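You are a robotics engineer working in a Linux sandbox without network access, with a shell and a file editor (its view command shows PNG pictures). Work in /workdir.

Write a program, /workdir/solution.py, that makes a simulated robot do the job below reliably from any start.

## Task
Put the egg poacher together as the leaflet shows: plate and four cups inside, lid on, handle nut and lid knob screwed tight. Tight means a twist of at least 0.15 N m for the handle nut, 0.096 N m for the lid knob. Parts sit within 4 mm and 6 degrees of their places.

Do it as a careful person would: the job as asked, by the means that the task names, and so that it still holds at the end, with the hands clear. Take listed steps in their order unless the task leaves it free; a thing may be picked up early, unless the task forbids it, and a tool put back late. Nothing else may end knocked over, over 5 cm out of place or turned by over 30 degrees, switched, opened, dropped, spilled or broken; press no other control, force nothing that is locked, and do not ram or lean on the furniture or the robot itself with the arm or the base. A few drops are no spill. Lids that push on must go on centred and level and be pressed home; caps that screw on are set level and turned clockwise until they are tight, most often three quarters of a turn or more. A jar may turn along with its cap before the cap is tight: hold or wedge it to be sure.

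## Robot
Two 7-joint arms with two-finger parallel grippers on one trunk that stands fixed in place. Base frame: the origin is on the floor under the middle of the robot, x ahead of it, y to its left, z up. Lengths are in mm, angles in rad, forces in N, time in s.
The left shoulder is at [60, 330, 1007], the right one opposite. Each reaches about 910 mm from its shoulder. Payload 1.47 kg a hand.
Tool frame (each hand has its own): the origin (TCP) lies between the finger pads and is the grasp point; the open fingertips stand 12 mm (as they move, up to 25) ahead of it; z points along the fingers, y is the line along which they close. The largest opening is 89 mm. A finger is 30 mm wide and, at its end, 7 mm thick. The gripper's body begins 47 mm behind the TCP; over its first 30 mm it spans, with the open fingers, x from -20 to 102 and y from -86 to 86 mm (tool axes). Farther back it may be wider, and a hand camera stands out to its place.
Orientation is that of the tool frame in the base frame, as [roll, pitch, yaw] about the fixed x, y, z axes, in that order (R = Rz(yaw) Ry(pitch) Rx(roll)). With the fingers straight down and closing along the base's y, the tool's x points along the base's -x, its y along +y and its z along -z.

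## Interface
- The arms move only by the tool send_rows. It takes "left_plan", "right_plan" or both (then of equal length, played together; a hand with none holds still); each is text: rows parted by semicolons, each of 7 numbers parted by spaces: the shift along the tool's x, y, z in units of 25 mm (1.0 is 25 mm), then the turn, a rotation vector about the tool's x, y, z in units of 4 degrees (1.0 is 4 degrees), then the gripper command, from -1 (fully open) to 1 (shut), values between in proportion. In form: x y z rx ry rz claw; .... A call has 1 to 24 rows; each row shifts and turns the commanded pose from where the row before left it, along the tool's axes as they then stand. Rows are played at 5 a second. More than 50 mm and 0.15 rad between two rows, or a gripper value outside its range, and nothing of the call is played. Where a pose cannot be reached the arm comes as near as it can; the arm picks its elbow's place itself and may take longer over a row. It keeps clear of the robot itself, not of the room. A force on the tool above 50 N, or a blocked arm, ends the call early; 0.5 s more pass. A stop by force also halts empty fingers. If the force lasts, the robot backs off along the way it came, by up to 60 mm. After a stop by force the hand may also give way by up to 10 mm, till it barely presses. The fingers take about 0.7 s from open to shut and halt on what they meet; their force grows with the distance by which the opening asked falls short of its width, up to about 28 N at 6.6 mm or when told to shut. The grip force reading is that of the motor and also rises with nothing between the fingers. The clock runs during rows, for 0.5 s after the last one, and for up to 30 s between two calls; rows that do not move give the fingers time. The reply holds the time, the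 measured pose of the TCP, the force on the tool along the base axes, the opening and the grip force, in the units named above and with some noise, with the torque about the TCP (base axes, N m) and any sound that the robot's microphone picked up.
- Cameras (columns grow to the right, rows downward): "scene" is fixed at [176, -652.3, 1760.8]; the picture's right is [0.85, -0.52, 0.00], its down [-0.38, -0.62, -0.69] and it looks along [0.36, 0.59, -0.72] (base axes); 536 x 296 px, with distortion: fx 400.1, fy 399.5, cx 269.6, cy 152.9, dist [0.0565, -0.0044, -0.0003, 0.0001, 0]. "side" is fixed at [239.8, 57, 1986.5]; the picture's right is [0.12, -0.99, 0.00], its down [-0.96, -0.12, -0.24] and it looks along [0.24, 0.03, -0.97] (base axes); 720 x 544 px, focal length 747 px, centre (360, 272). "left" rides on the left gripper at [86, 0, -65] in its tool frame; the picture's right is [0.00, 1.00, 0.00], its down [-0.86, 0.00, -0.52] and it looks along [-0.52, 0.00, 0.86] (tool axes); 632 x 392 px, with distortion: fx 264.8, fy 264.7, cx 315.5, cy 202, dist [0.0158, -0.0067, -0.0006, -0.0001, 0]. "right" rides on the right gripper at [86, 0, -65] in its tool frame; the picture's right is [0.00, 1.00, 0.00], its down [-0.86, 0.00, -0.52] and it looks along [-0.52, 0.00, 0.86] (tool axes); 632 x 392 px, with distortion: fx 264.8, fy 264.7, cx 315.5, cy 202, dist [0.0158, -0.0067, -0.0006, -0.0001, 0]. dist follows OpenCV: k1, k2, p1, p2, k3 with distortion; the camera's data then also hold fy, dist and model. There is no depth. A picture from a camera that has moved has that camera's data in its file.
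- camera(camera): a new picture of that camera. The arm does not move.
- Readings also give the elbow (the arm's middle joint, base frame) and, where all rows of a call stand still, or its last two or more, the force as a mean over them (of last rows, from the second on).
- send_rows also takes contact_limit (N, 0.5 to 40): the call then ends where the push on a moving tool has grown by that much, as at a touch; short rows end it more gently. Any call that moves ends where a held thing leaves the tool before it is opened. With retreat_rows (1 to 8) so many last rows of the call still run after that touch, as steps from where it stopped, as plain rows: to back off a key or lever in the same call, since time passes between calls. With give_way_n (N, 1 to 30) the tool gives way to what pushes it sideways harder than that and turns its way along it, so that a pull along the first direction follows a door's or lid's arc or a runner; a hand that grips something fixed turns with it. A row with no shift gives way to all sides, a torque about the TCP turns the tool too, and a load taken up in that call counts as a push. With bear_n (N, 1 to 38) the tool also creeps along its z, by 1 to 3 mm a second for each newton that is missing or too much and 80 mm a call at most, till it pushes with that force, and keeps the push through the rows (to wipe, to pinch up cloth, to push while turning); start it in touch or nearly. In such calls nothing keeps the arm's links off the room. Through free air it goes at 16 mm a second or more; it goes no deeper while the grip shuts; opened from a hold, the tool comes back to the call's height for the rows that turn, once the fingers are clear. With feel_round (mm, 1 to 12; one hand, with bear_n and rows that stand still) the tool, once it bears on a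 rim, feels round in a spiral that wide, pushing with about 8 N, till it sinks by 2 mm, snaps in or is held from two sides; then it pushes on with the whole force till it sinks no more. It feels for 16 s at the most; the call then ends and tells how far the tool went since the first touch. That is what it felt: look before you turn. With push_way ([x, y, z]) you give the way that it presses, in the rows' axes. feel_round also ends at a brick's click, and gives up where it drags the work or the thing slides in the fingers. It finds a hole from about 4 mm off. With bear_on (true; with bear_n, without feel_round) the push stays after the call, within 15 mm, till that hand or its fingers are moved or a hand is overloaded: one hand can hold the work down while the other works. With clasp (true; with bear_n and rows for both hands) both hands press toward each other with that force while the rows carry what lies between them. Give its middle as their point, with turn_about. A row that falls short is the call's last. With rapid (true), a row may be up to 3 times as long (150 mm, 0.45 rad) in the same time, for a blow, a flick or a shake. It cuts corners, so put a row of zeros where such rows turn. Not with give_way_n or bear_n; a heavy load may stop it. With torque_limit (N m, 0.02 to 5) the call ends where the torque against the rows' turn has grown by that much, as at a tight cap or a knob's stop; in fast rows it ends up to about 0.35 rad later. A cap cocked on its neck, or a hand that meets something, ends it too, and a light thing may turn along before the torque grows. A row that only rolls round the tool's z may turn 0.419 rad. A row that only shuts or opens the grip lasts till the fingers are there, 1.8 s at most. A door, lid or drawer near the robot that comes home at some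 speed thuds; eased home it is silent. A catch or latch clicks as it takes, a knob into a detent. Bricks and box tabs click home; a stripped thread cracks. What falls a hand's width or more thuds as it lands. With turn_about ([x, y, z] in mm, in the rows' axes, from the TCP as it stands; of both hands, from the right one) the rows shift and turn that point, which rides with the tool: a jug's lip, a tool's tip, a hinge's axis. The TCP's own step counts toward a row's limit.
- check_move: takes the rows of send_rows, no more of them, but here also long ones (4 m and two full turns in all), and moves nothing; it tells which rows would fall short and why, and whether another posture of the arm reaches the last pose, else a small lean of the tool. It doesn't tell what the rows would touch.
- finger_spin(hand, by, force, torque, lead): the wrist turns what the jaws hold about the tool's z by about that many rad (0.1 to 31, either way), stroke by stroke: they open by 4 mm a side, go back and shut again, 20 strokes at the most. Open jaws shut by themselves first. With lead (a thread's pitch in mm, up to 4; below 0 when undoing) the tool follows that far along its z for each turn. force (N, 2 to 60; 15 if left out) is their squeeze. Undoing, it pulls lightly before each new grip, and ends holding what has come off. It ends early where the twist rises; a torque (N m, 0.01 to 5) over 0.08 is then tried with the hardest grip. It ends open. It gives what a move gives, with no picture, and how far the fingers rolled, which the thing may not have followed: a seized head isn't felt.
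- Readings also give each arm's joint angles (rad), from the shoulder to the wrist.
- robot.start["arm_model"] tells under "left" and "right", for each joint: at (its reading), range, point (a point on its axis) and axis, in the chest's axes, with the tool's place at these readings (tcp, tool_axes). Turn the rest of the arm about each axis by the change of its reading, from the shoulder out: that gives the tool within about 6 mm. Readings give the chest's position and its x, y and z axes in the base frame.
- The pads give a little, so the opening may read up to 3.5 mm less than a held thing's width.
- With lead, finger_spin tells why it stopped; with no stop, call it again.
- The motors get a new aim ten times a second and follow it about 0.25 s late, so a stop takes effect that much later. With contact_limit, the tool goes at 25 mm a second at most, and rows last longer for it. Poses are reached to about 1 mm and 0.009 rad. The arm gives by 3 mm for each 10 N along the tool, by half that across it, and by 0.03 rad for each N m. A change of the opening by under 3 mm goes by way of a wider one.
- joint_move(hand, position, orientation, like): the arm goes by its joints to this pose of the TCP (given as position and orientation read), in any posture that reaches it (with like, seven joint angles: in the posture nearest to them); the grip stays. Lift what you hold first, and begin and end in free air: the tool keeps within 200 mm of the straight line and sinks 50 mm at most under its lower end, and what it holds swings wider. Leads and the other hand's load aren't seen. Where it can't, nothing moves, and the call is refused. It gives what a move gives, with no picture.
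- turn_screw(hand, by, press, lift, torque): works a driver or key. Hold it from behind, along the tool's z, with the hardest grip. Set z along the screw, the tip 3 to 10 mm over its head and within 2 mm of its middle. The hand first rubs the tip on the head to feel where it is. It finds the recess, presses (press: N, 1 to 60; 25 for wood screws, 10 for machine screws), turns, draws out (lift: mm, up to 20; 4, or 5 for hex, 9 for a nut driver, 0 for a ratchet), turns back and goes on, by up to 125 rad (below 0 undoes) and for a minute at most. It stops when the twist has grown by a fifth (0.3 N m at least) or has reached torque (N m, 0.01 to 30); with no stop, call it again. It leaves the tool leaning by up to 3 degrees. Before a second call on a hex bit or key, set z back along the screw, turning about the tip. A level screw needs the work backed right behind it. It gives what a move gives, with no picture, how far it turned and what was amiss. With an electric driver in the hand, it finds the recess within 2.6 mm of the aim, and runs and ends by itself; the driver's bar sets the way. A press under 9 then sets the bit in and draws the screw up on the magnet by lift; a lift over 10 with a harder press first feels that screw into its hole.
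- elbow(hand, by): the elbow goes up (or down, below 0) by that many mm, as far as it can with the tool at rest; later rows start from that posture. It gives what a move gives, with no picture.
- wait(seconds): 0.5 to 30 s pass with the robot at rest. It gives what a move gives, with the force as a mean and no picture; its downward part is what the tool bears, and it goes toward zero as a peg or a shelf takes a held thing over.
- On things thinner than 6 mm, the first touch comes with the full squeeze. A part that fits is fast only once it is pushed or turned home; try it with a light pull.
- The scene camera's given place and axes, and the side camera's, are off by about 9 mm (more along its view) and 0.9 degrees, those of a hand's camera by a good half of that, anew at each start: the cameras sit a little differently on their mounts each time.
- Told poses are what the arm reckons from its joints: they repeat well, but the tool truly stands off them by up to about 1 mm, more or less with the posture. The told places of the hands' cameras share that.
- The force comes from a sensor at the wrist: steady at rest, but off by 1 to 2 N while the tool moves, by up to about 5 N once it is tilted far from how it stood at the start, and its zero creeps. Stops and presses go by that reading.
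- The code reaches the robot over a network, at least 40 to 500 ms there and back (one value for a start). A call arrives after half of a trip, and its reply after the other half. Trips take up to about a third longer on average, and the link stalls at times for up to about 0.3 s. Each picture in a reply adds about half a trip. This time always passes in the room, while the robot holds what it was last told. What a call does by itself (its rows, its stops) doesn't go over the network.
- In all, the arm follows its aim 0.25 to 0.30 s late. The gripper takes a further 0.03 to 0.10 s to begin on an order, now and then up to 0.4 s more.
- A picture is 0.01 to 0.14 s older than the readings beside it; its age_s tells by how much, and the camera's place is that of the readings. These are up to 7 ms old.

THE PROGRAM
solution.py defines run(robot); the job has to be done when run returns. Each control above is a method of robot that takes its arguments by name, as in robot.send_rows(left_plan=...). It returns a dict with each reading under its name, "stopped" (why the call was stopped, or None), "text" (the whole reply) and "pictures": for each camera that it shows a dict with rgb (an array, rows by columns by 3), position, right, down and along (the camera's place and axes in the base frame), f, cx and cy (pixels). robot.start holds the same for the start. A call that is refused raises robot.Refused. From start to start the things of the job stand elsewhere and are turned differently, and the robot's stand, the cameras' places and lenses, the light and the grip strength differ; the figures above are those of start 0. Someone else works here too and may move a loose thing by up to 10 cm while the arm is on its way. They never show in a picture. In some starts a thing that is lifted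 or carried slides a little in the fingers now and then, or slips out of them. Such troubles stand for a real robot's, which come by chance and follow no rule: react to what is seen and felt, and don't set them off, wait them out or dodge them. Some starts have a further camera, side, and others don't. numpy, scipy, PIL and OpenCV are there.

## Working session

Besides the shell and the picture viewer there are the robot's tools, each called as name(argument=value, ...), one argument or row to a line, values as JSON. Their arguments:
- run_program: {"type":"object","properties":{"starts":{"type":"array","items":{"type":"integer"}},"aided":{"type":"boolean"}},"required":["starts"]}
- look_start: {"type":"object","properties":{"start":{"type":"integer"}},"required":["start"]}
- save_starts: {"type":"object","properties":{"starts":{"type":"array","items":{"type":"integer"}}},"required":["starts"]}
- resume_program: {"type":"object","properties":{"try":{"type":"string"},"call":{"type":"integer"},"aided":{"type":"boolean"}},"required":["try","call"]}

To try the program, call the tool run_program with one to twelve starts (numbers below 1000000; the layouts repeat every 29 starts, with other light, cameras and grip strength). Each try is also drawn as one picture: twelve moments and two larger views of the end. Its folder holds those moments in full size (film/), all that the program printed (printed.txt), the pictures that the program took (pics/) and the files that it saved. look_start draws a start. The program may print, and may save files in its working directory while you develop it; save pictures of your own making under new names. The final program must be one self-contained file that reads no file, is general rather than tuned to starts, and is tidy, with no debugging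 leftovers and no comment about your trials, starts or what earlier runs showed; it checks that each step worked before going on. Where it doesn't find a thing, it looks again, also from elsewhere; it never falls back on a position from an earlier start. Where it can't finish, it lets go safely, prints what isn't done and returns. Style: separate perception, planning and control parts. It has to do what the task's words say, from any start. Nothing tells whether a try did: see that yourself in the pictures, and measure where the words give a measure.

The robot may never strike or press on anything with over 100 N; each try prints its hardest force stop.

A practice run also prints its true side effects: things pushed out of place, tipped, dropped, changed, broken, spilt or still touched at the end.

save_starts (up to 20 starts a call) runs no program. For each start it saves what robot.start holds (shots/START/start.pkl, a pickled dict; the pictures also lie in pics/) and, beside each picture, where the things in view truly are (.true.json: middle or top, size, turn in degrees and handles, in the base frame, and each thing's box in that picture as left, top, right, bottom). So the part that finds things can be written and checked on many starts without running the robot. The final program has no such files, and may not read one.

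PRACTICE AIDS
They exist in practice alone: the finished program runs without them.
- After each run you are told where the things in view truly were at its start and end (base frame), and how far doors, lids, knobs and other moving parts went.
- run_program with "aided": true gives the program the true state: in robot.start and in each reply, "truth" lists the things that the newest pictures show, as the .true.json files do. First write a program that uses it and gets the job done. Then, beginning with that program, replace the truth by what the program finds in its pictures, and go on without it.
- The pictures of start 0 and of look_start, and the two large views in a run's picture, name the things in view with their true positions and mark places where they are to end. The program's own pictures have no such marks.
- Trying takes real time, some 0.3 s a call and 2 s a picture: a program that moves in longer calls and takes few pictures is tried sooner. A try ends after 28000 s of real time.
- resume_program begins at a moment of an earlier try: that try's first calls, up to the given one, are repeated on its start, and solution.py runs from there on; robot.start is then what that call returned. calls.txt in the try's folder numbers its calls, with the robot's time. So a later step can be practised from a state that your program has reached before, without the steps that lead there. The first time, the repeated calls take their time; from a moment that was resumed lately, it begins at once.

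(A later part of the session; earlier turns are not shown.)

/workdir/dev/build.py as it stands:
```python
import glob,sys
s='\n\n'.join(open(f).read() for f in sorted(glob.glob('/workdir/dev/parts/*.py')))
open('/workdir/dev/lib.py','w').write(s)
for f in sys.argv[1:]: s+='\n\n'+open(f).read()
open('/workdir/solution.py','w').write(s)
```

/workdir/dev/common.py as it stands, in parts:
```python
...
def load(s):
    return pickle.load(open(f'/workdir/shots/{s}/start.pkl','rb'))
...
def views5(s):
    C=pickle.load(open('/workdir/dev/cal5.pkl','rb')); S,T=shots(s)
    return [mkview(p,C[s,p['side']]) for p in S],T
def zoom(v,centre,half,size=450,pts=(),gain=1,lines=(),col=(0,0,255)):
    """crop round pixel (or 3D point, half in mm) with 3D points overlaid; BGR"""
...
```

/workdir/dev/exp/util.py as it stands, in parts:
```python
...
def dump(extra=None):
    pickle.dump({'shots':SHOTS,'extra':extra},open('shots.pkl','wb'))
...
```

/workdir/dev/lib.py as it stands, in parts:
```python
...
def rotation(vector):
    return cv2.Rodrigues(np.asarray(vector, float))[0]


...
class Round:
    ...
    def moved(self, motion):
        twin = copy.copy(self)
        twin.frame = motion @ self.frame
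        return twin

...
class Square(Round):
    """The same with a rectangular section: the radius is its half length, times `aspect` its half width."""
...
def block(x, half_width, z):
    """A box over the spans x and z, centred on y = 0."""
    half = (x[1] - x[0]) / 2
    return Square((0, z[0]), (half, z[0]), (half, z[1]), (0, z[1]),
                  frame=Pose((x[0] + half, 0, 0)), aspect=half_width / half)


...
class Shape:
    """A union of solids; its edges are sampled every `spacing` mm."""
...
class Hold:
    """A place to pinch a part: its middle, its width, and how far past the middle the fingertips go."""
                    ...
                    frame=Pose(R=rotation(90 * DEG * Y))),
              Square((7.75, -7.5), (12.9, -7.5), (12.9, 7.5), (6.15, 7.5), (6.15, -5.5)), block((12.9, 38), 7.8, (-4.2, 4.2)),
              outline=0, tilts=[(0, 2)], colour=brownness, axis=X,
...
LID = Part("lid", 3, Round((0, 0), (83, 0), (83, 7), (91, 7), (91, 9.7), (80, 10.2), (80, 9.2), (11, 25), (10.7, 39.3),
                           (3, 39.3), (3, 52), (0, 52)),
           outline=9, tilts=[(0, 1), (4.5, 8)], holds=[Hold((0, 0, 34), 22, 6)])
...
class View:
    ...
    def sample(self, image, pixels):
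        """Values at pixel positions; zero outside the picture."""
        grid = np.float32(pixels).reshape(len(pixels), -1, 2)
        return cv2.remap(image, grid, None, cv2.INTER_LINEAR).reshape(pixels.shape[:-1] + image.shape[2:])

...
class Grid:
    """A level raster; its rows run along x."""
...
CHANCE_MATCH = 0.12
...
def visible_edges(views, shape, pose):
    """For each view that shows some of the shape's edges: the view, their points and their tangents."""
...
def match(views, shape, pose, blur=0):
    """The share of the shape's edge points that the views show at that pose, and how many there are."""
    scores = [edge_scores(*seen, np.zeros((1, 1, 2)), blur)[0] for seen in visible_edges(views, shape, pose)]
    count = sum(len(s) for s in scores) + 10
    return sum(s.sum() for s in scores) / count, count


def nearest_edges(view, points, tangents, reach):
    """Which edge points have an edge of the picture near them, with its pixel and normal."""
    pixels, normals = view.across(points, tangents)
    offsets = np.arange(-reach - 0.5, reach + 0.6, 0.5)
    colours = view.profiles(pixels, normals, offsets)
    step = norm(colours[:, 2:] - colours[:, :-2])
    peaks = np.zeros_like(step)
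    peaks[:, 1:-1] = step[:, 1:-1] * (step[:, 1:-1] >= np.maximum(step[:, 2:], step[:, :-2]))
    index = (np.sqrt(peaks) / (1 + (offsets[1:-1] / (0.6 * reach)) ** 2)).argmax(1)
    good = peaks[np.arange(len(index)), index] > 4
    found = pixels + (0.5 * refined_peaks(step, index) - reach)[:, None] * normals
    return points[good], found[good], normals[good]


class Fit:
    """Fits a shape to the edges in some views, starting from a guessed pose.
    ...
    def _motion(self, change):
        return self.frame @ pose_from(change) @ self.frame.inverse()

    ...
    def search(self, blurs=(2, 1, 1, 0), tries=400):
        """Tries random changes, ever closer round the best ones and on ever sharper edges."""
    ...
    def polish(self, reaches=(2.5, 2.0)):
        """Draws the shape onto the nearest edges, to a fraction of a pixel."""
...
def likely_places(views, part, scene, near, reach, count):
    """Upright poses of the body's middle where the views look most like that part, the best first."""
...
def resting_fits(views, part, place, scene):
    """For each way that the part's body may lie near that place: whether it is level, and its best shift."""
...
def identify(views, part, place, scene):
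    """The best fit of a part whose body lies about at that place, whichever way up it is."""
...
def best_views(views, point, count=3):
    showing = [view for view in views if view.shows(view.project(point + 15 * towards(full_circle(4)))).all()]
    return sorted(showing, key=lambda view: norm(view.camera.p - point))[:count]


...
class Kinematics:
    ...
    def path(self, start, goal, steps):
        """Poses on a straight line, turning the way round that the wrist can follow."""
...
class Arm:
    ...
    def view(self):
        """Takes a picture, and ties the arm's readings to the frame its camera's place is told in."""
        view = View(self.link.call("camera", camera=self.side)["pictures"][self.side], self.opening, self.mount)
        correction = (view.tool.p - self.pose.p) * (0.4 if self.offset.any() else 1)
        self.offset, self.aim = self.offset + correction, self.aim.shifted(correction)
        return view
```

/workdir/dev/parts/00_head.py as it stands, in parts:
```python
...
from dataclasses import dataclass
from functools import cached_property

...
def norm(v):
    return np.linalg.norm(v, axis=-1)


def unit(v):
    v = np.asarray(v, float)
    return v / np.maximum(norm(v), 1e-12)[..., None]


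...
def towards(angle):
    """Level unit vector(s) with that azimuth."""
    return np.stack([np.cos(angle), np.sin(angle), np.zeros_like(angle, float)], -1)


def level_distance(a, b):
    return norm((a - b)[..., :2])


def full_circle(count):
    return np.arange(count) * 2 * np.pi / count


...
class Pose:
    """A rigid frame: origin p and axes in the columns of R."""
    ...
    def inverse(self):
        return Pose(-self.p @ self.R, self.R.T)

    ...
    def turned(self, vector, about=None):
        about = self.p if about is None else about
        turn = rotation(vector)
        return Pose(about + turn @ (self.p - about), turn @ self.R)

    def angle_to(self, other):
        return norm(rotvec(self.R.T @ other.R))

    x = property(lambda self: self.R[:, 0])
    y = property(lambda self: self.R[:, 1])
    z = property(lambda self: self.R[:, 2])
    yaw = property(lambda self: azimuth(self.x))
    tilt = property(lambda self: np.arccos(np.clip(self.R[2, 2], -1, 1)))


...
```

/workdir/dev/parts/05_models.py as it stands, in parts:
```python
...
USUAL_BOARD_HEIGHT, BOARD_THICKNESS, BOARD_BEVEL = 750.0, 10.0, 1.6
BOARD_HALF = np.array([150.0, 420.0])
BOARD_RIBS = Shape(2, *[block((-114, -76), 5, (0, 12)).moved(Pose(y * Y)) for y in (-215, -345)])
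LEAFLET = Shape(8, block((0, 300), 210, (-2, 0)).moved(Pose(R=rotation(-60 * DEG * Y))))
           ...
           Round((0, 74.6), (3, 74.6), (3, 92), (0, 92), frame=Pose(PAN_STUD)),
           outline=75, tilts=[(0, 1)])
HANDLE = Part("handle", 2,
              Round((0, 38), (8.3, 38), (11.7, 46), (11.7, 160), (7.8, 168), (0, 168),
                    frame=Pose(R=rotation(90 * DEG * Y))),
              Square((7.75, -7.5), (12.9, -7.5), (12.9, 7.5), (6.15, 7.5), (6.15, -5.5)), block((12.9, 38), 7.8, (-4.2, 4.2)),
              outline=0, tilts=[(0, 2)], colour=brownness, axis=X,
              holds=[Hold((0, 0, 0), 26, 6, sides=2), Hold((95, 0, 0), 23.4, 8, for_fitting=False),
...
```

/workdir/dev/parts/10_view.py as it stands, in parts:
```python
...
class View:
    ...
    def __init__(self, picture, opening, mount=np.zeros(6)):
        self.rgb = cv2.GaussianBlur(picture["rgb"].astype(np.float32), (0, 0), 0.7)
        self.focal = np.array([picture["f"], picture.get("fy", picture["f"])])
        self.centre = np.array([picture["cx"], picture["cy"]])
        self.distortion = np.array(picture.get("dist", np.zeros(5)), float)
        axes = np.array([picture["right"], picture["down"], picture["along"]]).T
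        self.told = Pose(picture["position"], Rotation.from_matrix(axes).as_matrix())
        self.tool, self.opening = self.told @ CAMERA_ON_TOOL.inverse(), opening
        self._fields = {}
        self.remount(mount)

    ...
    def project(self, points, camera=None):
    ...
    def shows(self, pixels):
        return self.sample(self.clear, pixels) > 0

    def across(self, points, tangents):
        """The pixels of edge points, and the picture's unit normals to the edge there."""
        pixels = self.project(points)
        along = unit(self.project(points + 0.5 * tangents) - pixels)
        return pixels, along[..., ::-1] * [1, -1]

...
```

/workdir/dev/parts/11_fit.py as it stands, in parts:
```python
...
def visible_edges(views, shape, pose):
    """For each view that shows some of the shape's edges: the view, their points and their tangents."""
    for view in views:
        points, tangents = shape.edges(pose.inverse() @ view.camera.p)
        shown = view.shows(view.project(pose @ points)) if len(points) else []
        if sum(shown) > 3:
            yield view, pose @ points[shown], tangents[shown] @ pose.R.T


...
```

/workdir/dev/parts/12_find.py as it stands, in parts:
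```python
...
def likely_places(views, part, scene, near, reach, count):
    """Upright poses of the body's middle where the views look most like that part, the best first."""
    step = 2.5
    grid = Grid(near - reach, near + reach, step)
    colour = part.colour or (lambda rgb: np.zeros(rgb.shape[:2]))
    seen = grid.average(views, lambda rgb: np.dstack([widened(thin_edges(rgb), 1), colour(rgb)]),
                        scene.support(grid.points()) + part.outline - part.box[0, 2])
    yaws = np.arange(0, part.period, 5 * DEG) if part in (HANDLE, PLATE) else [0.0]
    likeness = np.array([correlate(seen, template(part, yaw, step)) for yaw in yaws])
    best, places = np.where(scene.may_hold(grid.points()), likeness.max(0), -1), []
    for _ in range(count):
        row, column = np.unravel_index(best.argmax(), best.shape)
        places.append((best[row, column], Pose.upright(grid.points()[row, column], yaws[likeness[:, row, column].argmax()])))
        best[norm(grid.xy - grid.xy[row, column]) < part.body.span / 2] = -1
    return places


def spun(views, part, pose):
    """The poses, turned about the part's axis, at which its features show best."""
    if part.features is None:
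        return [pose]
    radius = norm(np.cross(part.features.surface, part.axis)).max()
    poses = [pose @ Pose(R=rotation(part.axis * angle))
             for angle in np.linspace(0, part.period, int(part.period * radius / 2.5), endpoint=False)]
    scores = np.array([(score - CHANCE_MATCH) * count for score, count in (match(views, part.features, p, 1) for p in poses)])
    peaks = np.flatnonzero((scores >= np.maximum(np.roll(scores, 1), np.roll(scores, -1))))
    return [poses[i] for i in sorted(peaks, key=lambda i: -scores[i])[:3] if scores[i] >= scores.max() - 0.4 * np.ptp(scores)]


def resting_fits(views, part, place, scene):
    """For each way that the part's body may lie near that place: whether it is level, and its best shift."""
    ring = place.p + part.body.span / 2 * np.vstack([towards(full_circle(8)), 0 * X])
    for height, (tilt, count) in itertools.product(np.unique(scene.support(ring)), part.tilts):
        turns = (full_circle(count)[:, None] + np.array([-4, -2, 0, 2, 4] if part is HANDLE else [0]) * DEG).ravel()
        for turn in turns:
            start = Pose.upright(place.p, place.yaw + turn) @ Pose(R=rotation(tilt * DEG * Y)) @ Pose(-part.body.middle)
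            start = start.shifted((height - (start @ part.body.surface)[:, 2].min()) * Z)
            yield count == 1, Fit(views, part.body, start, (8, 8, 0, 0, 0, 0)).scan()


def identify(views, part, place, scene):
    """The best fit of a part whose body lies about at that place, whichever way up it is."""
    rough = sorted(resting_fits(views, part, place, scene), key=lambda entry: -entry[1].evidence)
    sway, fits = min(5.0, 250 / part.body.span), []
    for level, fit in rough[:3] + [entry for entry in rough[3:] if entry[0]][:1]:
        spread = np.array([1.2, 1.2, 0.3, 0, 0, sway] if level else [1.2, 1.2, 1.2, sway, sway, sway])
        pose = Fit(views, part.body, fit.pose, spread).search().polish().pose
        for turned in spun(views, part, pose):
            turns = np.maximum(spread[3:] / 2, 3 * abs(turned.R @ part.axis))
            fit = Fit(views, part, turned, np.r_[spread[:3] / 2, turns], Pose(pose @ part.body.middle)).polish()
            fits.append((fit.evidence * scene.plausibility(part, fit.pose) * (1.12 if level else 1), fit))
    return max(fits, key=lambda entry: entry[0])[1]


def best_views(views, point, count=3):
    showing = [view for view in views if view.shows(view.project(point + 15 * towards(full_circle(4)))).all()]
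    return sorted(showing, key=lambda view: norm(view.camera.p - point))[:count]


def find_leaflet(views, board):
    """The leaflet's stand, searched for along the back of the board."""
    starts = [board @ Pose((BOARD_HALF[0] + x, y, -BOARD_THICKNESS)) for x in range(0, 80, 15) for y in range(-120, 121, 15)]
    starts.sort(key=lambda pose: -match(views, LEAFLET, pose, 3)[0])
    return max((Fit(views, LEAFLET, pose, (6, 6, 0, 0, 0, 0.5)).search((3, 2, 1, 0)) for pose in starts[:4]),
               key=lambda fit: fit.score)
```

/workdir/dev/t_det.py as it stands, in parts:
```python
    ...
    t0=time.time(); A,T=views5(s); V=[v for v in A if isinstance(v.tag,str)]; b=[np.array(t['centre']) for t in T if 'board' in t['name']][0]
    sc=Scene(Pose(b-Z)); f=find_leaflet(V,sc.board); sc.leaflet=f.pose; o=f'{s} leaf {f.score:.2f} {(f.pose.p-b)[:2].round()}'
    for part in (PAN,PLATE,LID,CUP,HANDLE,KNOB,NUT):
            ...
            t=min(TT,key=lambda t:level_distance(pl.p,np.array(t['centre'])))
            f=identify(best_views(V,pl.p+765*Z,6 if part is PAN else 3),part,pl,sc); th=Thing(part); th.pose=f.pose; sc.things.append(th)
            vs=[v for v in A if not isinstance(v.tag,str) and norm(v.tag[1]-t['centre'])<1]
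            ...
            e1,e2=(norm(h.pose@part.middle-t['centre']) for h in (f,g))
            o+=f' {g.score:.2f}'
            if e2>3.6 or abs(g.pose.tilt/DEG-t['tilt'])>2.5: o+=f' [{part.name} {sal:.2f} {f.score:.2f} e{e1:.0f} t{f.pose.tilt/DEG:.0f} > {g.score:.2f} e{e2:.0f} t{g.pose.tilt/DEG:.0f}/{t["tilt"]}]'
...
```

```bash
cd /workdir/dev
python3 - <<'E'
import re
def sub(f,a,b,n=1):
    s=open(f).read(); assert a in s,(f,a); open(f,'w').write(s.replace(a,b,n))
sub('parts/00_head.py','''    def angle_to(self, other):''','''    def backed(self, distance):
        return self @ Pose(-distance * Z)

    def angle_to(self, other):''')
sub('parts/00_head.py','''    x = property''','''    matrix = property(lambda self: np.block([[self.R, self.p[:, None]], [np.zeros(3), 1]]))
    x = property''')
sub('parts/00_head.py','from functools import cached_property','from functools import cache')
sub('parts/05_models.py','''BOARD_RIBS = Shape(2, *[block((-114, -76), 5, (0, 12)).moved(Pose(y * Y)) for y in (-215, -345)])''',
'''BOARD_RIBS = [Shape(2, block((-114, -76), 5, (0, 12)).moved(Pose(y * Y))) for y in (-215, -345)]''')
sub('parts/05_models.py','''           outline=75, tilts=[(0, 1)])''','''           outline=75, tilts=[(0, 1)], holds=[Hold((0, 87.6, 68), 5.6, 8)])''')
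sub('parts/10_view.py','''        self._fields = {}
''','''        self.screen, self._fields = None, {}
''')
sub('parts/10_view.py','''    def across(self''','''    def behind(self, screen):
        """The same view, knowing what stands in the way."""
        twin = copy.copy(self)
        twin.screen = screen
        return twin

    def sees(self, points):
        hidden = self.screen.hides(points, self.camera.p) if self.screen else np.False_
        return self.shows(self.project(points)) & ~hidden

    def across(self''')
sub('parts/11_fit.py','view.shows(view.project(pose @ points))','view.sees(pose @ points)')
E
cat > parts/15_scene.py <<'E'
class Thing:
    """A part and where it is: loose on the counter, or riding on a host (a thing or an arm)."""

    def __init__(self, part, pose):
        self.part, self.host, self.local = part, None, pose

    @property
    def pose(self):
        return self.host.pose @ self.local if self.host else self.local

    @pose.setter
    def pose(self, pose):
        self.local = self.host.pose.inverse() @ pose if self.host else pose

    middle = property(lambda self: self.pose @ self.part.body.middle)
    points = property(lambda self: self.pose @ self.part.surface)

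    def attach(self, host):
        pose, self.host = self.pose, host
        self.pose = pose


class Skyline:
    """The heights of a cloud of points, spread sideways by 20 mm or more."""

    LOW, CELL, SIZE = np.array([100, -1000]), 10, (120, 200)

    def __init__(self, points, floor):
        self.heights = np.full(self.SIZE, floor, float)
        np.maximum.at(self.heights, self._cells(points), points[:, 2])
        self.heights = cv2.dilate(self.heights, np.ones((5, 5)))

    def _cells(self, points):
        return tuple(np.clip((points[:, :2] - self.LOW) // self.CELL, 0, np.subtract(self.SIZE, 1)).astype(int).T)

    def shortfall(self, points):
        """How far the points would have to rise to be above it."""
        return (self.heights[self._cells(points)] - points[:, 2]).max()


class Screen:
    """Tells which lines of sight a cloud of points blocks."""

    LOW, CELL, SIZE = np.array([100, -1000, 650]), 6, (200, 334, 100)

    def __init__(self, points):
        self.filled = np.zeros(self.SIZE, bool)
        self.filled[self._cells(points)] = True

    def _cells(self, points):
        return tuple(np.clip((points - self.LOW) / self.CELL, 0, np.subtract(self.SIZE, 1)).astype(int).T)

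    def hides(self, points, eye):
        sight = points[:, None] + np.arange(11, 180, 4)[:, None] * unit(eye - points)[:, None]
        return self.filled[self._cells(sight)].any(0)


class Scene:
    """The counter with the board, the leaflet and the things that have been found."""

    AREA = np.array([(-400, -590), (310, 590)])

    def __init__(self, board, leaflet):
        self.board, self.leaflet, self.things = board, leaflet, []
        stand = [leaflet @ (LEAFLET.surface * [1, 1, share]) for share in (1, 0.7, 0.4)]
        self.fixtures = np.vstack(stand + [board @ rib.surface for rib in BOARD_RIBS])

    def all(self, part):
        return [thing for thing in self.things if thing.part is part]

    def the(self, part):
        return self.all(part)[0]

    def riders(self, host):
        """The things that ride on the host, and those that ride on them."""
        return [rider for thing in self.things if thing.host is host for rider in [thing] + self.riders(thing)]

    def without(self, *things):
        twin = copy.copy(self)
        twin.things = [thing for thing in self.things if thing not in things]
        return twin

    @property
    def points(self):
        return np.vstack([self.fixtures] + [thing.points for thing in self.things])

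    def skyline(self, least_height):
        return Skyline(self.points, self.board.p[2] + least_height)

    def ground(self, points, margin=0.0):
        """The height of the board or the counter under the points, with the board taken that much larger."""
        on_board = (abs(self.board.inverse() @ points)[..., :2] < BOARD_HALF + margin).all(-1)
        return self.board.p[2] - BOARD_THICKNESS * ~on_board

    def support(self, points, margin=0.0):
        """The same with the board's ribs."""
        height, local = self.ground(points, margin), self.board.inverse() @ points
        for rib in BOARD_RIBS:
            on_rib = ((local > rib.box[0] - margin) & (local < rib.box[1] + margin))[..., :2].all(-1)
            height = height + on_rib * rib.box[1, 2]
        return height

    def plausibility(self, part, pose):
        """1 for a part that would lie still like that; less if it would topple, float or be sunk in."""
        points = pose @ part.surface
        gaps = points[:, 2] - self.support(points, 4)
        off = max(gaps.min(), (self.ground(points, -4) - points[:, 2]).max(), 0)
        feet = cv2.convexHull(np.float32(points[gaps < max(gaps.min(), 0) + 2.5, :2]))
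        steady = cv2.pointPolygonTest(feet, (pose @ part.body.middle)[:2], True) > -6
        return (1 if steady else 0.75) * (0.6 + 0.4 / (1 + (off / 3) ** 2))

    def may_hold(self, points):
        """Whether the middle of a further thing could be over these points."""
        local = (self.board.inverse() @ points)[..., :2]
        free = ((local > self.AREA[0]) & (local < self.AREA[1])).all(-1)
        behind = self.leaflet.inverse() @ points
        free &= (behind[..., 0] < 0) | (abs(behind[..., 1]) > LEAFLET.box[1, 1])
        for thing in self.things:
            local = thing.pose.inverse() @ (points * [1, 1, 0] + thing.middle * Z)
            free &= (norm(local - np.clip(local, *thing.part.box)) > 5 if thing.part is HANDLE
                     else level_distance(points, thing.middle) > thing.part.body.box[1, 0] + 5)
        return free
E
python3 - <<'E'
def sub(f,a,b,n=1):
    s=open(f).read(); assert a in s,(f,a); open(f,'w').write(s.replace(a,b,n))
sub('parts/12_find.py','''    ring = place.p + part.body.span / 2 * np.vstack([towards(full_circle(8)), 0 * X])
    for height, (tilt, count) in itertools.product(np.unique(scene.support(ring)), part.tilts):''','''    footprint = place @ (1.2 * (part.body.surface - part.body.middle))
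    for height, (tilt, count) in itertools.product(np.unique(scene.support(footprint)), part.tilts):''')
sub('parts/12_find.py','[1.2, 1.2, 1.2, sway, sway, sway]','[1.5, 1.5, 2, sway, sway, sway]')
sub('parts/12_find.py','scene.support(grid.points()) + part','scene.ground(grid.points()) + part')
sub('t_det.py','sc=Scene(Pose(b-Z)); f=find_leaflet(V,sc.board); sc.leaflet=f.pose;','f=find_leaflet(V,Pose(b-Z)); sc=Scene(Pose(b-Z),f.pose);')
sub('t_det.py','th=Thing(part); th.pose=f.pose;','th=Thing(part,f.pose);')
sub('t_det.py',"            o+=f' {g.score:.2f}'","            o+=f' {g.score:.2f}'; th.pose=g.pose")
open('t_det.py','a').write('''    pickle.dump(dict(board=sc.board.matrix,leaflet=sc.leaflet.matrix,things=[(t.part.name,t.pose.matrix) for t in sc.things]),open(f'/tmp/scene{s}.pkl','wb'))
''')
E
export OMP_NUM_THREADS=1 OPENBLAS_NUM_THREADS=1; python3 build.py; (python3 t_det.py 1 2 3 4 18 > /tmp/a.txt &  python3 t_det.py 19 20 25 26 28 > /tmp/b.txt; wait); cat /tmp/a.txt /tmp/b.txt
```

```text
1 leaf 0.57 [179. -15.] 0.41 0.62 0.64 0.58 0.65 0.70 0.61 0.44 0.46 0.50 50s
2 leaf 0.45 [170.  10.] 0.33 0.55 0.43 0.57 0.54 0.53 0.50 0.44 0.57 0.29 [handle nut 0.45 0.25 e3 t57 > 0.29 e2 t52/58] 50s
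3 leaf 0.48 [178. -33.] 0.43 0.71 0.47 [lid 0.48 0.38 e3 t0 > 0.47 e8 t4/0] 0.56 0.53 0.53 0.48 0.40 0.54 0.65 51s
4 leaf 0.47 [183.  -0.] 0.39 0.68 0.59 0.62 0.56 0.63 0.59 0.44 0.47 0.33 [handle nut 0.38 0.26 e24 t60 > 0.33 e1 t55/58] 48s
18 leaf 0.51 [183.   0.] 0.41 0.69 0.39 0.59 0.60 0.59 0.57 0.38 0.45 0.55 29s
19 leaf 0.53 [175.  -3.] 0.39 0.64 0.66 0.61 0.57 0.59 0.58 0.37 0.51 0.48 54s
20 leaf 0.47 [183.   0.] 0.40 0.72 0.69 0.52 0.65 0.57 0.49 0.48 0.48 0.77 51s
25 leaf 0.48 [180.   3.] 0.42 0.69 0.56 0.59 0.54 0.56 0.55 0.49 0.57 0.57 51s
26 leaf 0.58 [182.   0.] 0.32 0.59 0.34 0.60 0.59 0.64 0.58 0.21 [handle 0.82 0.04 e51 t30 > 0.21 e8 t19/23] 0.28 0.57 49s
28 leaf 0.63 [175. -16.] 0.36 0.74 0.55 0.64 0.58 0.64 0.64 0.47 0.53 0.62 30s
```

```bash
cd /workdir/dev; export OMP_NUM_THREADS=1 OPENBLAS_NUM_THREADS=1; cat >> common.py <<'E'
def scene_of(s):
    import lib
    d=pickle.load(open(f'/workdir/dev/scenes/scene{s}.pkl','rb')); P=lambda m: lib.Pose(m[:3,3],m[:3,:3]); sc=lib.Scene(P(d['board']),P(d['leaflet']))
    parts={p.name:p for p in (lib.PAN,lib.HANDLE,lib.NUT,lib.PLATE,lib.CUP,lib.LID,lib.KNOB)}
    sc.things=[lib.Thing(parts[n],P(m)) for n,m in d['things']]; return sc
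def ps(p): return f'{p.p.round(1)} yaw {np.degrees(p.yaw):.1f} tilt {np.degrees(p.tilt):.1f}'
E
mkdir -p scenes; cp /tmp/scene*.pkl scenes/; sed -i "s#/tmp/scene{s}#scenes/scene{s}#" t_det.py
cat > /tmp/h.py <<'E'
import sys; sys.path.insert(0,'/workdir/dev')
from lib import *; from common import *
ims=[]
for s,part,nm in ((26,HANDLE,'pan handle'),(3,LID,'poacher lid')):
    A,T=views5(s); sc=scene_of(s); th=sc.the(part); sc=sc.without(th); t=[t for t in T if t['name']==nm][0]; print(t['centre'],t['yaw'],t['size'],t['foot_top_z'])
    for V in ([v for v in A if isinstance(v.tag,str)],[v for v in A if not isinstance(v.tag,str) and norm(v.tag[1]-t['centre'])<1]):
        sal,pl=likely_places(V,part,sc,np.array(t['centre']),200,1)[0]; vs=best_views(V,pl.p+765*Z); print(sal,ps(pl))
        for lv,f in sorted(resting_fits(vs,part,pl,sc),key=lambda e:-e[1].evidence)[:4]: print('   ',lv,ps(f.pose),round(f.score,2))
        f=identify(vs,part,pl,sc); print(ps(f.pose),f.pose.x,f.score,sc.plausibility(part,f.pose))
    for v,p,_ in list(visible_edges(vs,part,f.pose))[:2]: ims.append(zoom(v,f.pose@part.middle,120,400,p))
cv2.imwrite('/tmp/o.png',np.hstack(ims))
E
python3 /tmp/h.py
```

```text
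[486.0, -315.0, 760.0] -179.0 [181.0, 26.0, 24.0] [734.0, 786.0]
0.821489 [ 461.  -317.5    0. ] yaw -175.0 tilt 0.0
    False [ 359.3 -338.9  761.7] yaw 9.0 tilt 0.0 0.18
    False [ 359.7 -321.1  751.7] yaw 5.0 tilt 0.0 0.18
    False [ 564.9 -303.2  751.7] yaw -175.0 tilt 0.0 0.17
    False [ 358.8 -334.1  761.7] yaw 7.0 tilt 0.0 0.17
[ 564.2 -305.4  755. ] yaw -176.0 tilt 29.9 [-1.   -0.07 -0.03] 0.1972753 0.6421132272413557
0.7835438 [ 463.5 -315.     0. ] yaw 180.0 tilt 0.0
    False [ 565.2 -317.7  751.7] yaw 180.0 tilt 0.0 0.4
    False [ 360.5 -317.7  751.7] yaw -0.0 tilt 0.0 0.34
    False [ 359.4 -324.9  761.7] yaw 4.0 tilt 0.0 0.34
    False [ 565.1 -322.6  751.7] yaw 178.0 tilt 0.0 0.36
[ 565.6 -318.3  753.9] yaw 179.5 tilt 18.2 [-1.    0.01 -0.02] 0.20874941 0.6405428260546764
[649.0, 352.0, 776.0] -90.0 [178.0, 178.0, 52.0] [750.0, 802.0]
0.4746947 [649.  354.5   0. ] yaw 0.0 tilt 0.0
    False [647.  353.2 756.5] yaw 180.0 tilt 4.5 0.57
    False [646.4 354.4 756.5] yaw 135.0 tilt 4.5 0.55
    False [646.4 351.9 756.5] yaw -135.0 tilt 4.5 0.54
    True [646.3 353.2 750. ] yaw 0.0 tilt 0.0 0.52
[646.8 353.5 750.1] yaw -0.0 tilt 0.0 [ 1. -0. -0.] 0.38333768 0.9997950606370055
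0.44107443 [649.  354.5   0. ] yaw 0.0 tilt 0.0
    False [650.2 355.7 756.5] yaw 45.0 tilt 4.5 0.54
    False [649.  355.1 756.5] yaw 90.0 tilt 4.5 0.54
    False [650.2 351.9 756.5] yaw -45.0 tilt 4.5 0.53
    False [651.  354.5 756.5] yaw 0.0 tilt 4.5 0.52
[650.3 355.5 755.3] yaw 45.5 tilt 3.7 [ 0.7   0.71 -0.06] 0.47249177 0.7491923669791516
```

View /tmp/o.png

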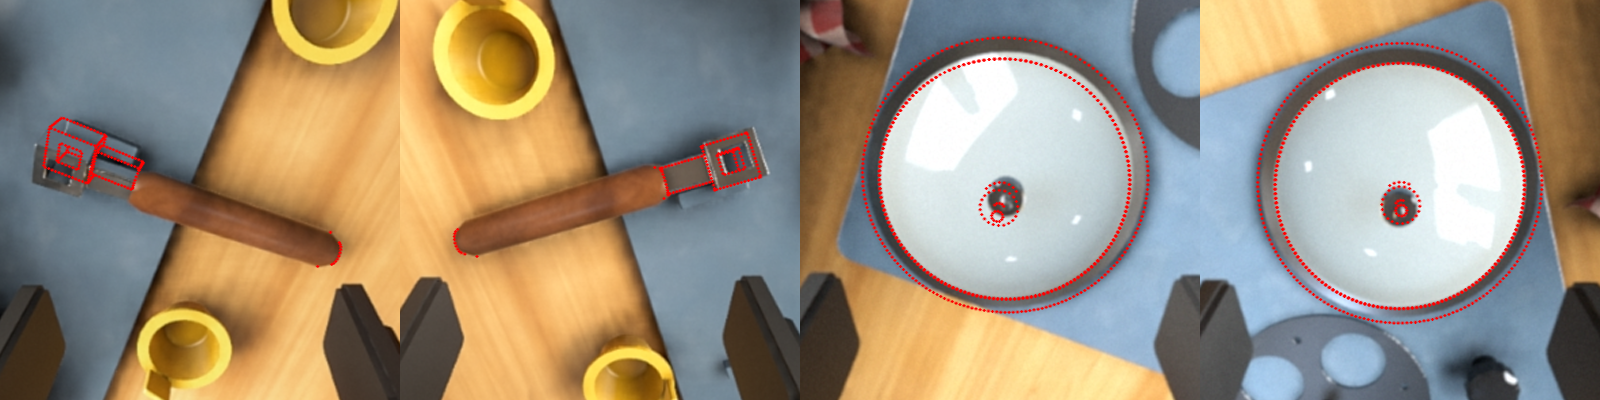

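```bash
cd /workdir/dev; export OMP_NUM_THREADS=1 OPENBLAS_NUM_THREADS=1; cat > ed.py <<'E'
def sub(f,a,b,n=1):
    import glob
    f=f if '/' in f or f.endswith('.py') else glob.glob(f'/workdir/dev/parts/{f}*')[0]
    s=open(f).read(); assert a in s,(f,a); open(f,'w').write(s.replace(a,b,n))
E
python3 - <<'E'
from ed import sub
sub('04','''        self.section = cv2.fillPoly(np.zeros(cells.max(0)[::-1] + 3, np.uint8), [cells], 1)
''','''        self.section = cv2.erode(cv2.fillPoly(np.zeros(cells.max(0)[::-1] + 3, np.uint8), [cells], 1), None)
''')
E
python3 build.py
cat > /tmp/h2.py <<'E'
import sys; sys.path.insert(0,'/workdir/dev')
from lib import *; from common import *
ims=[]
for s in (3,26,20):
    part=LID; A,T=views5(s); t=[t for t in T if t['name']=='poacher lid'][0]
    vs=[v for v in A if not isinstance(v.tag,str) and norm(v.tag[1]-t['centre'])<1]
    f=Fit(vs,part,Pose(np.array(t['centre'])-26*Z),(1,1,0,0,0,0)).search().polish(); print(ps(f.pose),f.score,t['centre'])
    row=[]
    for v,p,_ in list(visible_edges(vs,part,f.pose))[:2]:
        row+= [zoom(v,f.pose@(30*Z),30,260,p),zoom(v,f.pose.p+85*unit(v.camera.y*[1,1,0])+8*Z,20,260,p),zoom(v,f.pose.p-85*unit(v.camera.y*[1,1,0])+8*Z,20,260,p)]
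    ims.append(np.hstack(row))
cv2.imwrite('/tmp/o.png',np.vstack(ims))
E
python3 /tmp/h2.py
```

```text
[649.2 353.5 750. ] yaw 0.0 tilt 0.0 0.30710468 [649.0, 352.0, 776.0]
[697.2 202.5 750. ] yaw 0.0 tilt 0.0 0.33631104 [699.0, 202.0, 776.0]
[698.6 353.5 750. ] yaw -0.0 tilt 0.0 0.6830484 [699.0, 352.0, 776.0]
```

View /tmp/o.png

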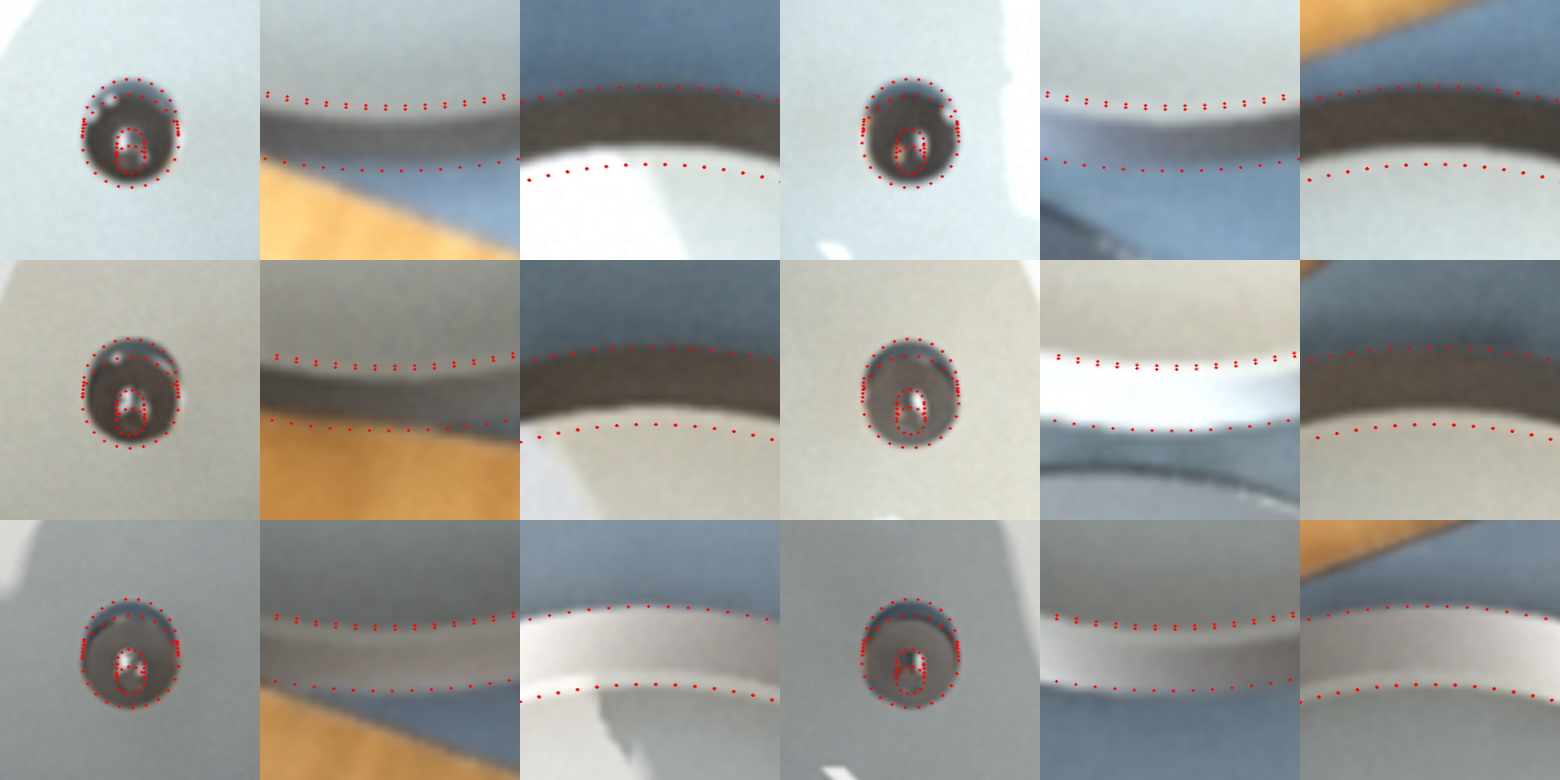

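```bash
cd /workdir/dev; export OMP_NUM_THREADS=1 OPENBLAS_NUM_THREADS=1; python3 - <<'E'
from ed import sub
sub('05','(91, 7), (91, 9.7), (80, 10.2), (80, 9.2), (11, 25), (10.7, 39.3)','(90.6, 7), (90.6, 9.7), (82, 9.8), (82, 10.3), (11, 25), (10.6, 39.3)')
E
python3 build.py; (python3 t_det.py 1 2 3 4 18 > /tmp/a.txt &  python3 t_det.py 19 20 25 26 28 > /tmp/b.txt; wait); cat /tmp/a.txt /tmp/b.txt
```

```text
1 leaf 0.56 [179. -15.] 0.40 0.62 0.46 0.56 0.62 0.64 0.57 0.48 0.47 0.51 32s
2 leaf 0.45 [170.  10.] 0.32 0.54 0.57 0.57 0.56 0.49 [cup 0.95 0.58 e3 t0 > 0.49 e4 t16/0] 0.48 0.50 0.57 0.30 39s
3 leaf 0.45 [179. -35.] 0.42 0.70 0.69 0.54 0.52 0.52 0.47 0.41 [handle 0.93 0.43 e2 t177 > 0.41 e4 t175/0] 0.56 0.66 52s
4 leaf 0.45 [183.  -0.] 0.38 0.68 0.52 0.60 0.55 0.61 0.57 0.53 0.45 0.25 [handle nut 0.38 0.22 e25 t61 > 0.25 e3 t54/58] 48s
18 leaf 0.50 [183.   0.] 0.40 0.68 0.69 0.57 0.58 0.56 0.55 0.33 [handle 0.92 0.45 e1 t19 > 0.33 e6 t20/17] 0.46 0.54 50s
19 leaf 0.52 [177.  -3.] 0.38 0.64 0.44 0.57 0.55 0.57 0.57 0.46 0.51 0.47 33s
20 leaf 0.46 [183.   0.] 0.39 0.72 0.49 0.52 0.59 0.59 0.48 0.50 [handle 1.07 0.54 e1 t1 > 0.50 e1 t176/0] 0.48 0.77 41s
25 leaf 0.46 [180.   4.] 0.41 0.69 0.60 0.58 0.50 0.54 0.53 0.54 0.56 0.53 51s
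26 leaf 0.59 [182.   0.] 0.31 0.58 0.63 0.57 0.59 0.60 0.53 0.34 [handle 0.94 0.48 e1 t21 > 0.34 e49 t21/23] 0.34 0.56 51s
28 leaf 0.61 [175. -17.] 0.36 0.75 0.50 0.61 0.57 0.62 0.62 0.39 [handle 0.92 0.56 e2 t1 > 0.39 e5 t28/0] 0.55 0.64 54s
```

```bash
cd /workdir/dev; export OMP_NUM_THREADS=1 OPENBLAS_NUM_THREADS=1; cat > /tmp/h3.py <<'E'
import sys; sys.path.insert(0,'/workdir/dev')
from lib import *; from common import *
ims=[]
for s in (1,3,20,28,18,25):
    part=HANDLE; A,T=views5(s); t=[t for t in T if t['name']=='pan handle'][0]; p=scene_of(s).the(part).pose
    vs=[v for v in A if not isinstance(v.tag,str) and norm(v.tag[1]-t['centre'])<1]; print(s,len(vs),[round(norm(v.camera.p-p.p)) for v in vs])
    row=[]
    for v,q,_ in list(visible_edges(vs,part,p))[:2]: row+= [zoom(v,p@(8*X),32,200,gain=1.5),zoom(v,p@(25*X),55,200,q)]
    ims.append(np.hstack(row))
cv2.imwrite('/tmp/o.png',np.hstack([np.vstack(ims[:3]),np.vstack(ims[3:])]))
E
python3 /tmp/h3.py
```

```text
1 2 [206, 243]
3 2 [224, 183]
20 2 [225, 191]
28 2 [230, 200]
18 2 [196, 236]
25 2 [219, 202]
```

View /tmp/o.png

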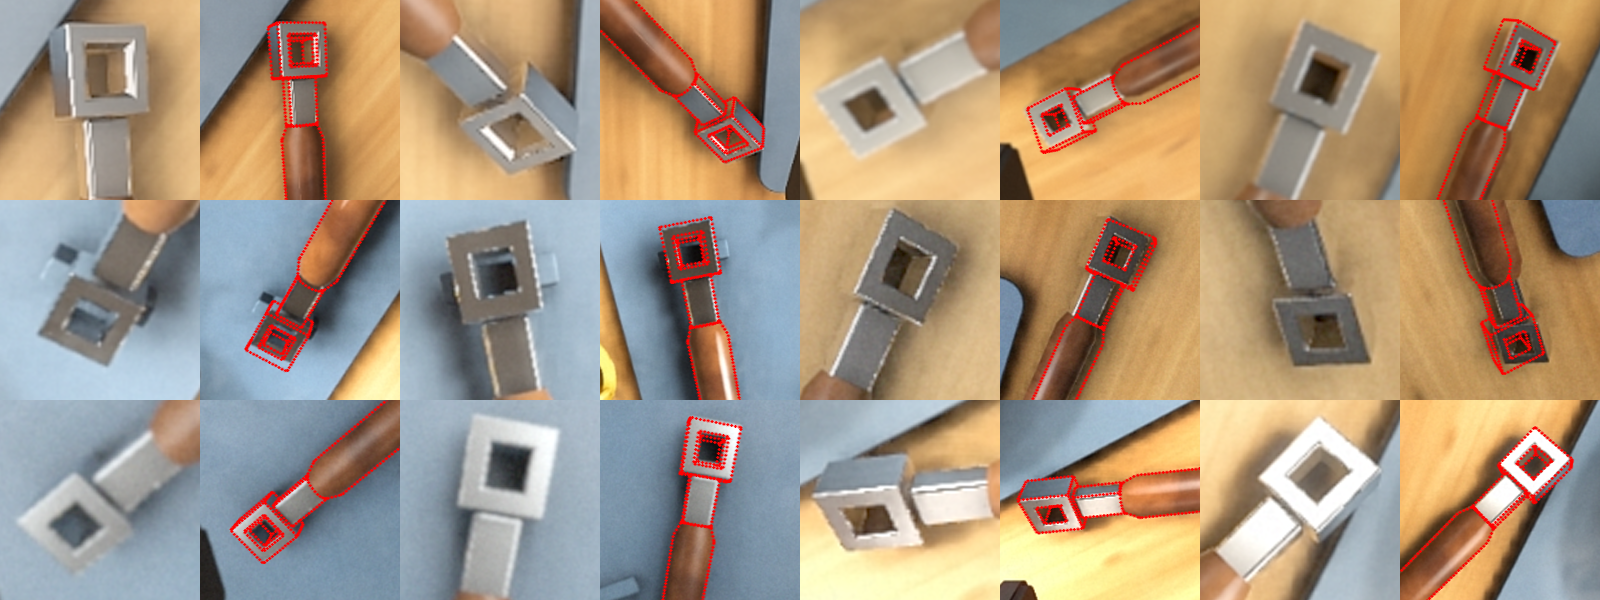

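```bash
cd /workdir/dev; export OMP_NUM_THREADS=1 OPENBLAS_NUM_THREADS=1; python3 - <<'E'
from ed import sub
sub('05','(82, 9.8), (82, 10.3), (11, 25), (10.6, 39.3),\n                           ','(82.2, 9.7), (80, 11.6), (80, 10.6), (79, 10.6), (11, 25), (10.6, 39.3),\n                           ')
sub('05','(82.2, 9.7), (80, 11.6), (80, 10.6), (79, 10.6), (11, 25)','(82.1, 9.9), (81, 8), (80, 10.3), (11, 25)')
sub('05','Square((7.75, -7.5), (12.9, -7.5), (12.9, 7.5), (6.15, 7.5), (6.15, -5.5))','Square((8, -7.5), (12.9, -7.5), (12.9, 7.5), (6.45, 7.5), (6.15, -5.5))')
s=open('parts/12_find.py').read()
a=s.index('def identify'); b=s.index('def best_views')
s=s[:a]+'''def identify(views, part, place, scene):
    """The best fit of a part whose body lies about at that place, whichever way up it is."""
    rough = sorted(resting_fits(views, part, place, scene), key=lambda entry: -entry[1].evidence)
    sway, fits = min(5.0, 250 / part.body.span), []
    for level, fit in rough[:4] + [entry for entry in rough[4:] if entry[0]]:
        spread = np.array([1.2, 1.2, 0.3, 0, 0, sway] if level else [1.5, 1.5, 2, sway, sway, sway])
        pose = Fit(views, part.body, fit.pose, spread).search().polish().pose
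        for turned in spun(views, part, pose):
            turns = np.maximum(spread[3:] / 2, 4 * abs(turned.R @ part.axis))
            fit = Fit(views, part, turned, np.r_[spread[:3], turns], Pose(pose @ part.body.middle)).search((1, 1, 0)).polish()
            fits.append((fit.evidence * scene.plausibility(part, fit.pose) * (1.12 if level else 1), fit))
    best = max(fits, key=lambda entry: entry[0])[1]
    return right_way_up(best) if part is HANDLE else best


def right_way_up(fit):
    """The handle's two faces differ only in the chamfer round its hole; keeps the one that matches better."""
    poses = [fit.pose @ Pose(R=rotation(X * angle)) for angle in (0, np.pi)]
    pose = max(poses, key=lambda pose: evidence(*match(fit.views, HANDLE.features, pose)))
    return Fit(fit.views, HANDLE, pose, np.full(6, 0.3)).polish()


'''+s[b:]
s=s.replace('[(score - CHANCE_MATCH) * count for score, count in (match(views, part.features, p, 1) for p in poses)]','[evidence(*match(views, part.features, p, 1)) for p in poses]')
open('parts/12_find.py','w').write(s)
sub('11','''def nearest_edges(''','''def evidence(score, count):
    """How many more edge points are matched than by chance."""
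    return (score - CHANCE_MATCH) * count


def nearest_edges(''')
sub('11','''    @property
    def pose(self):
        return self._motion(self.change) @ self.guess

    @property
    def evidence(self):
        """How many more edge points are matched than by chance."""
        return (self.score - CHANCE_MATCH) * self.count
''','''    pose = property(lambda self: self._motion(self.change) @ self.guess)
    evidence = property(lambda self: evidence(self.score, self.count))
''')
sub('t_det.py',"; th.pose=g.pose","; th.pose=g.pose\n            if part is HANDLE: o+=' (flip %.0f %.0f)'%tuple(evidence(*match(vs,part.features,g.pose@Pose(R=rotation(X*a)))) for a in (0,np.pi))")
E
python3 build.py; (python3 t_det.py 1 2 3 4 18 > /tmp/a.txt &  python3 t_det.py 19 20 25 26 28 > /tmp/b.txt; wait); cat /tmp/a.txt /tmp/b.txt
```

```text
1 leaf 0.56 [179. -15.] 0.40 0.63 0.46 0.56 0.63 0.64 0.58 0.50 (flip 151 116) 0.47 0.51 48s
2 leaf 0.45 [170.  10.] 0.33 0.55 0.43 0.57 0.56 0.50 0.48 0.49 (flip 94 84) 0.57 0.30 54s
3 leaf 0.45 [179. -35.] 0.42 0.72 0.44 0.54 0.52 0.52 0.47 0.46 (flip 108 90) 0.56 0.66 54s
4 leaf 0.45 [183.  -0.] 0.38 0.68 0.47 0.60 0.56 0.61 0.57 0.54 (flip 110 92) 0.44 0.25 [handle nut 0.38 0.23 e26 t61 > 0.25 e3 t53/58] 39s
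18 leaf 0.50 [183.   0.] 0.40 0.69 0.46 0.57 0.58 0.57 0.55 0.37 (flip 69 60) [handle 0.92 0.45 e1 t19 > 0.37 e5 t4/17] 0.46 0.54 38s
19 leaf 0.52 [177.  -3.] 0.38 0.64 0.49 0.57 0.55 0.57 0.57 0.48 (flip 98 97) 0.51 0.47 47s
20 leaf 0.46 [183.   0.] 0.39 0.72 0.50 0.52 0.61 0.58 0.49 0.50 (flip 117 116) [handle 1.07 0.50 e1 t179 > 0.50 e1 t176/0] 0.49 0.77 53s
25 leaf 0.46 [180.   4.] 0.41 0.69 0.53 0.58 0.53 0.55 0.53 0.54 (flip 128 108) 0.57 0.52 52s
26 leaf 0.59 [182.   0.] 0.31 0.60 0.42 0.58 0.59 0.60 0.52 0.48 (flip 114 112) [handle 0.94 0.48 e1 t25 > 0.48 e2 t157/23] 0.34 0.56 42s
28 leaf 0.61 [175. -17.] 0.36 0.75 0.46 0.61 0.57 0.62 0.62 0.50 (flip 120 111) [handle 0.92 0.56 e2 t2 > 0.50 e1 t179/0] 0.55 0.64 40s
```

```bash
cd /workdir/dev; export OMP_NUM_THREADS=1 OPENBLAS_NUM_THREADS=1; cat > /tmp/h4.py <<'E'
import sys; sys.path.insert(0,'/workdir/dev')
from lib import *; from common import *
H=np.arange(4.5,10.6,0.5); print('  ',H); ims=[]
for s in S5:
    part=HANDLE; A,T=views5(s); t=[t for t in T if t['name']=='pan handle'][0]; p=scene_of(s).the(part).pose
    vs=[v for v in A if not isinstance(v.tag,str) and norm(v.tag[1]-t['centre'])<1]
    for face in (1,-1):
        D=[]
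        for v in vs:
            if face*p.z@unit(v.camera.p-p.p)<0.3: continue
            pts=np.array([[[rotation(Z*a)@(h,w,7.5*face) for w in np.linspace(-4,4,7)] for h in H] for a in full_circle(4)])
            c=v.sample(v.rgb,v.project(p@pts)).mean(2); D+=list(norm(c-c[:,-1:]))
            g=Grid((-16,-16),(16,16),0.2).points(7.5*face); ims.append(v.sample(np.float32(v.raw),v.project(p@g))[...,::-1])
        if D: D=np.array(D); print(s,face,len(D),(D/(D.max(1,keepdims=True)+5)).mean(0))
ims+=[0*ims[0]]*(20-len(ims))
cv2.imwrite('/tmp/o.png',np.vstack([np.hstack(ims[:10]),np.hstack(ims[10:20])]))
E
python3 /tmp/h4.py
```

```text
   [ 4.5  5.   5.5  6.   6.5  7.   7.5  8.   8.5  9.   9.5 10.  10.5]
1 -1 8 [0.74 0.74 0.75 0.81 0.84 0.78 0.61 0.37 0.21 0.11 0.05 0.02 0.  ]
2 1 8 [0.86 0.84 0.75 0.63 0.43 0.27 0.17 0.08 0.03 0.02 0.01 0.01 0.  ]
3 1 8 [0.78 0.82 0.81 0.69 0.47 0.32 0.21 0.12 0.07 0.04 0.03 0.03 0.  ]
4 1 8 [0.96 0.94 0.89 0.77 0.56 0.34 0.18 0.11 0.06 0.04 0.03 0.01 0.  ]
18 1 8 [0.76 0.79 0.81 0.71 0.51 0.41 0.32 0.27 0.26 0.24 0.19 0.11 0.  ]
20 -1 8 [0.98 0.9  0.75 0.55 0.36 0.25 0.19 0.12 0.07 0.04 0.02 0.01 0.  ]
25 1 8 [0.98 0.94 0.86 0.7  0.47 0.25 0.14 0.08 0.05 0.04 0.03 0.02 0.  ]
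26 -1 8 [0.84 0.8  0.68 0.54 0.48 0.47 0.33 0.17 0.08 0.07 0.05 0.03 0.  ]
28 -1 8 [0.97 0.86 0.69 0.48 0.29 0.21 0.14 0.09 0.05 0.03 0.03 0.02 0.  ][ WARN:0@1.361] global loadsave.cpp:1063 imwrite_ Unsupported depth image for selected encoder is fallbacked to CV_8U.
```

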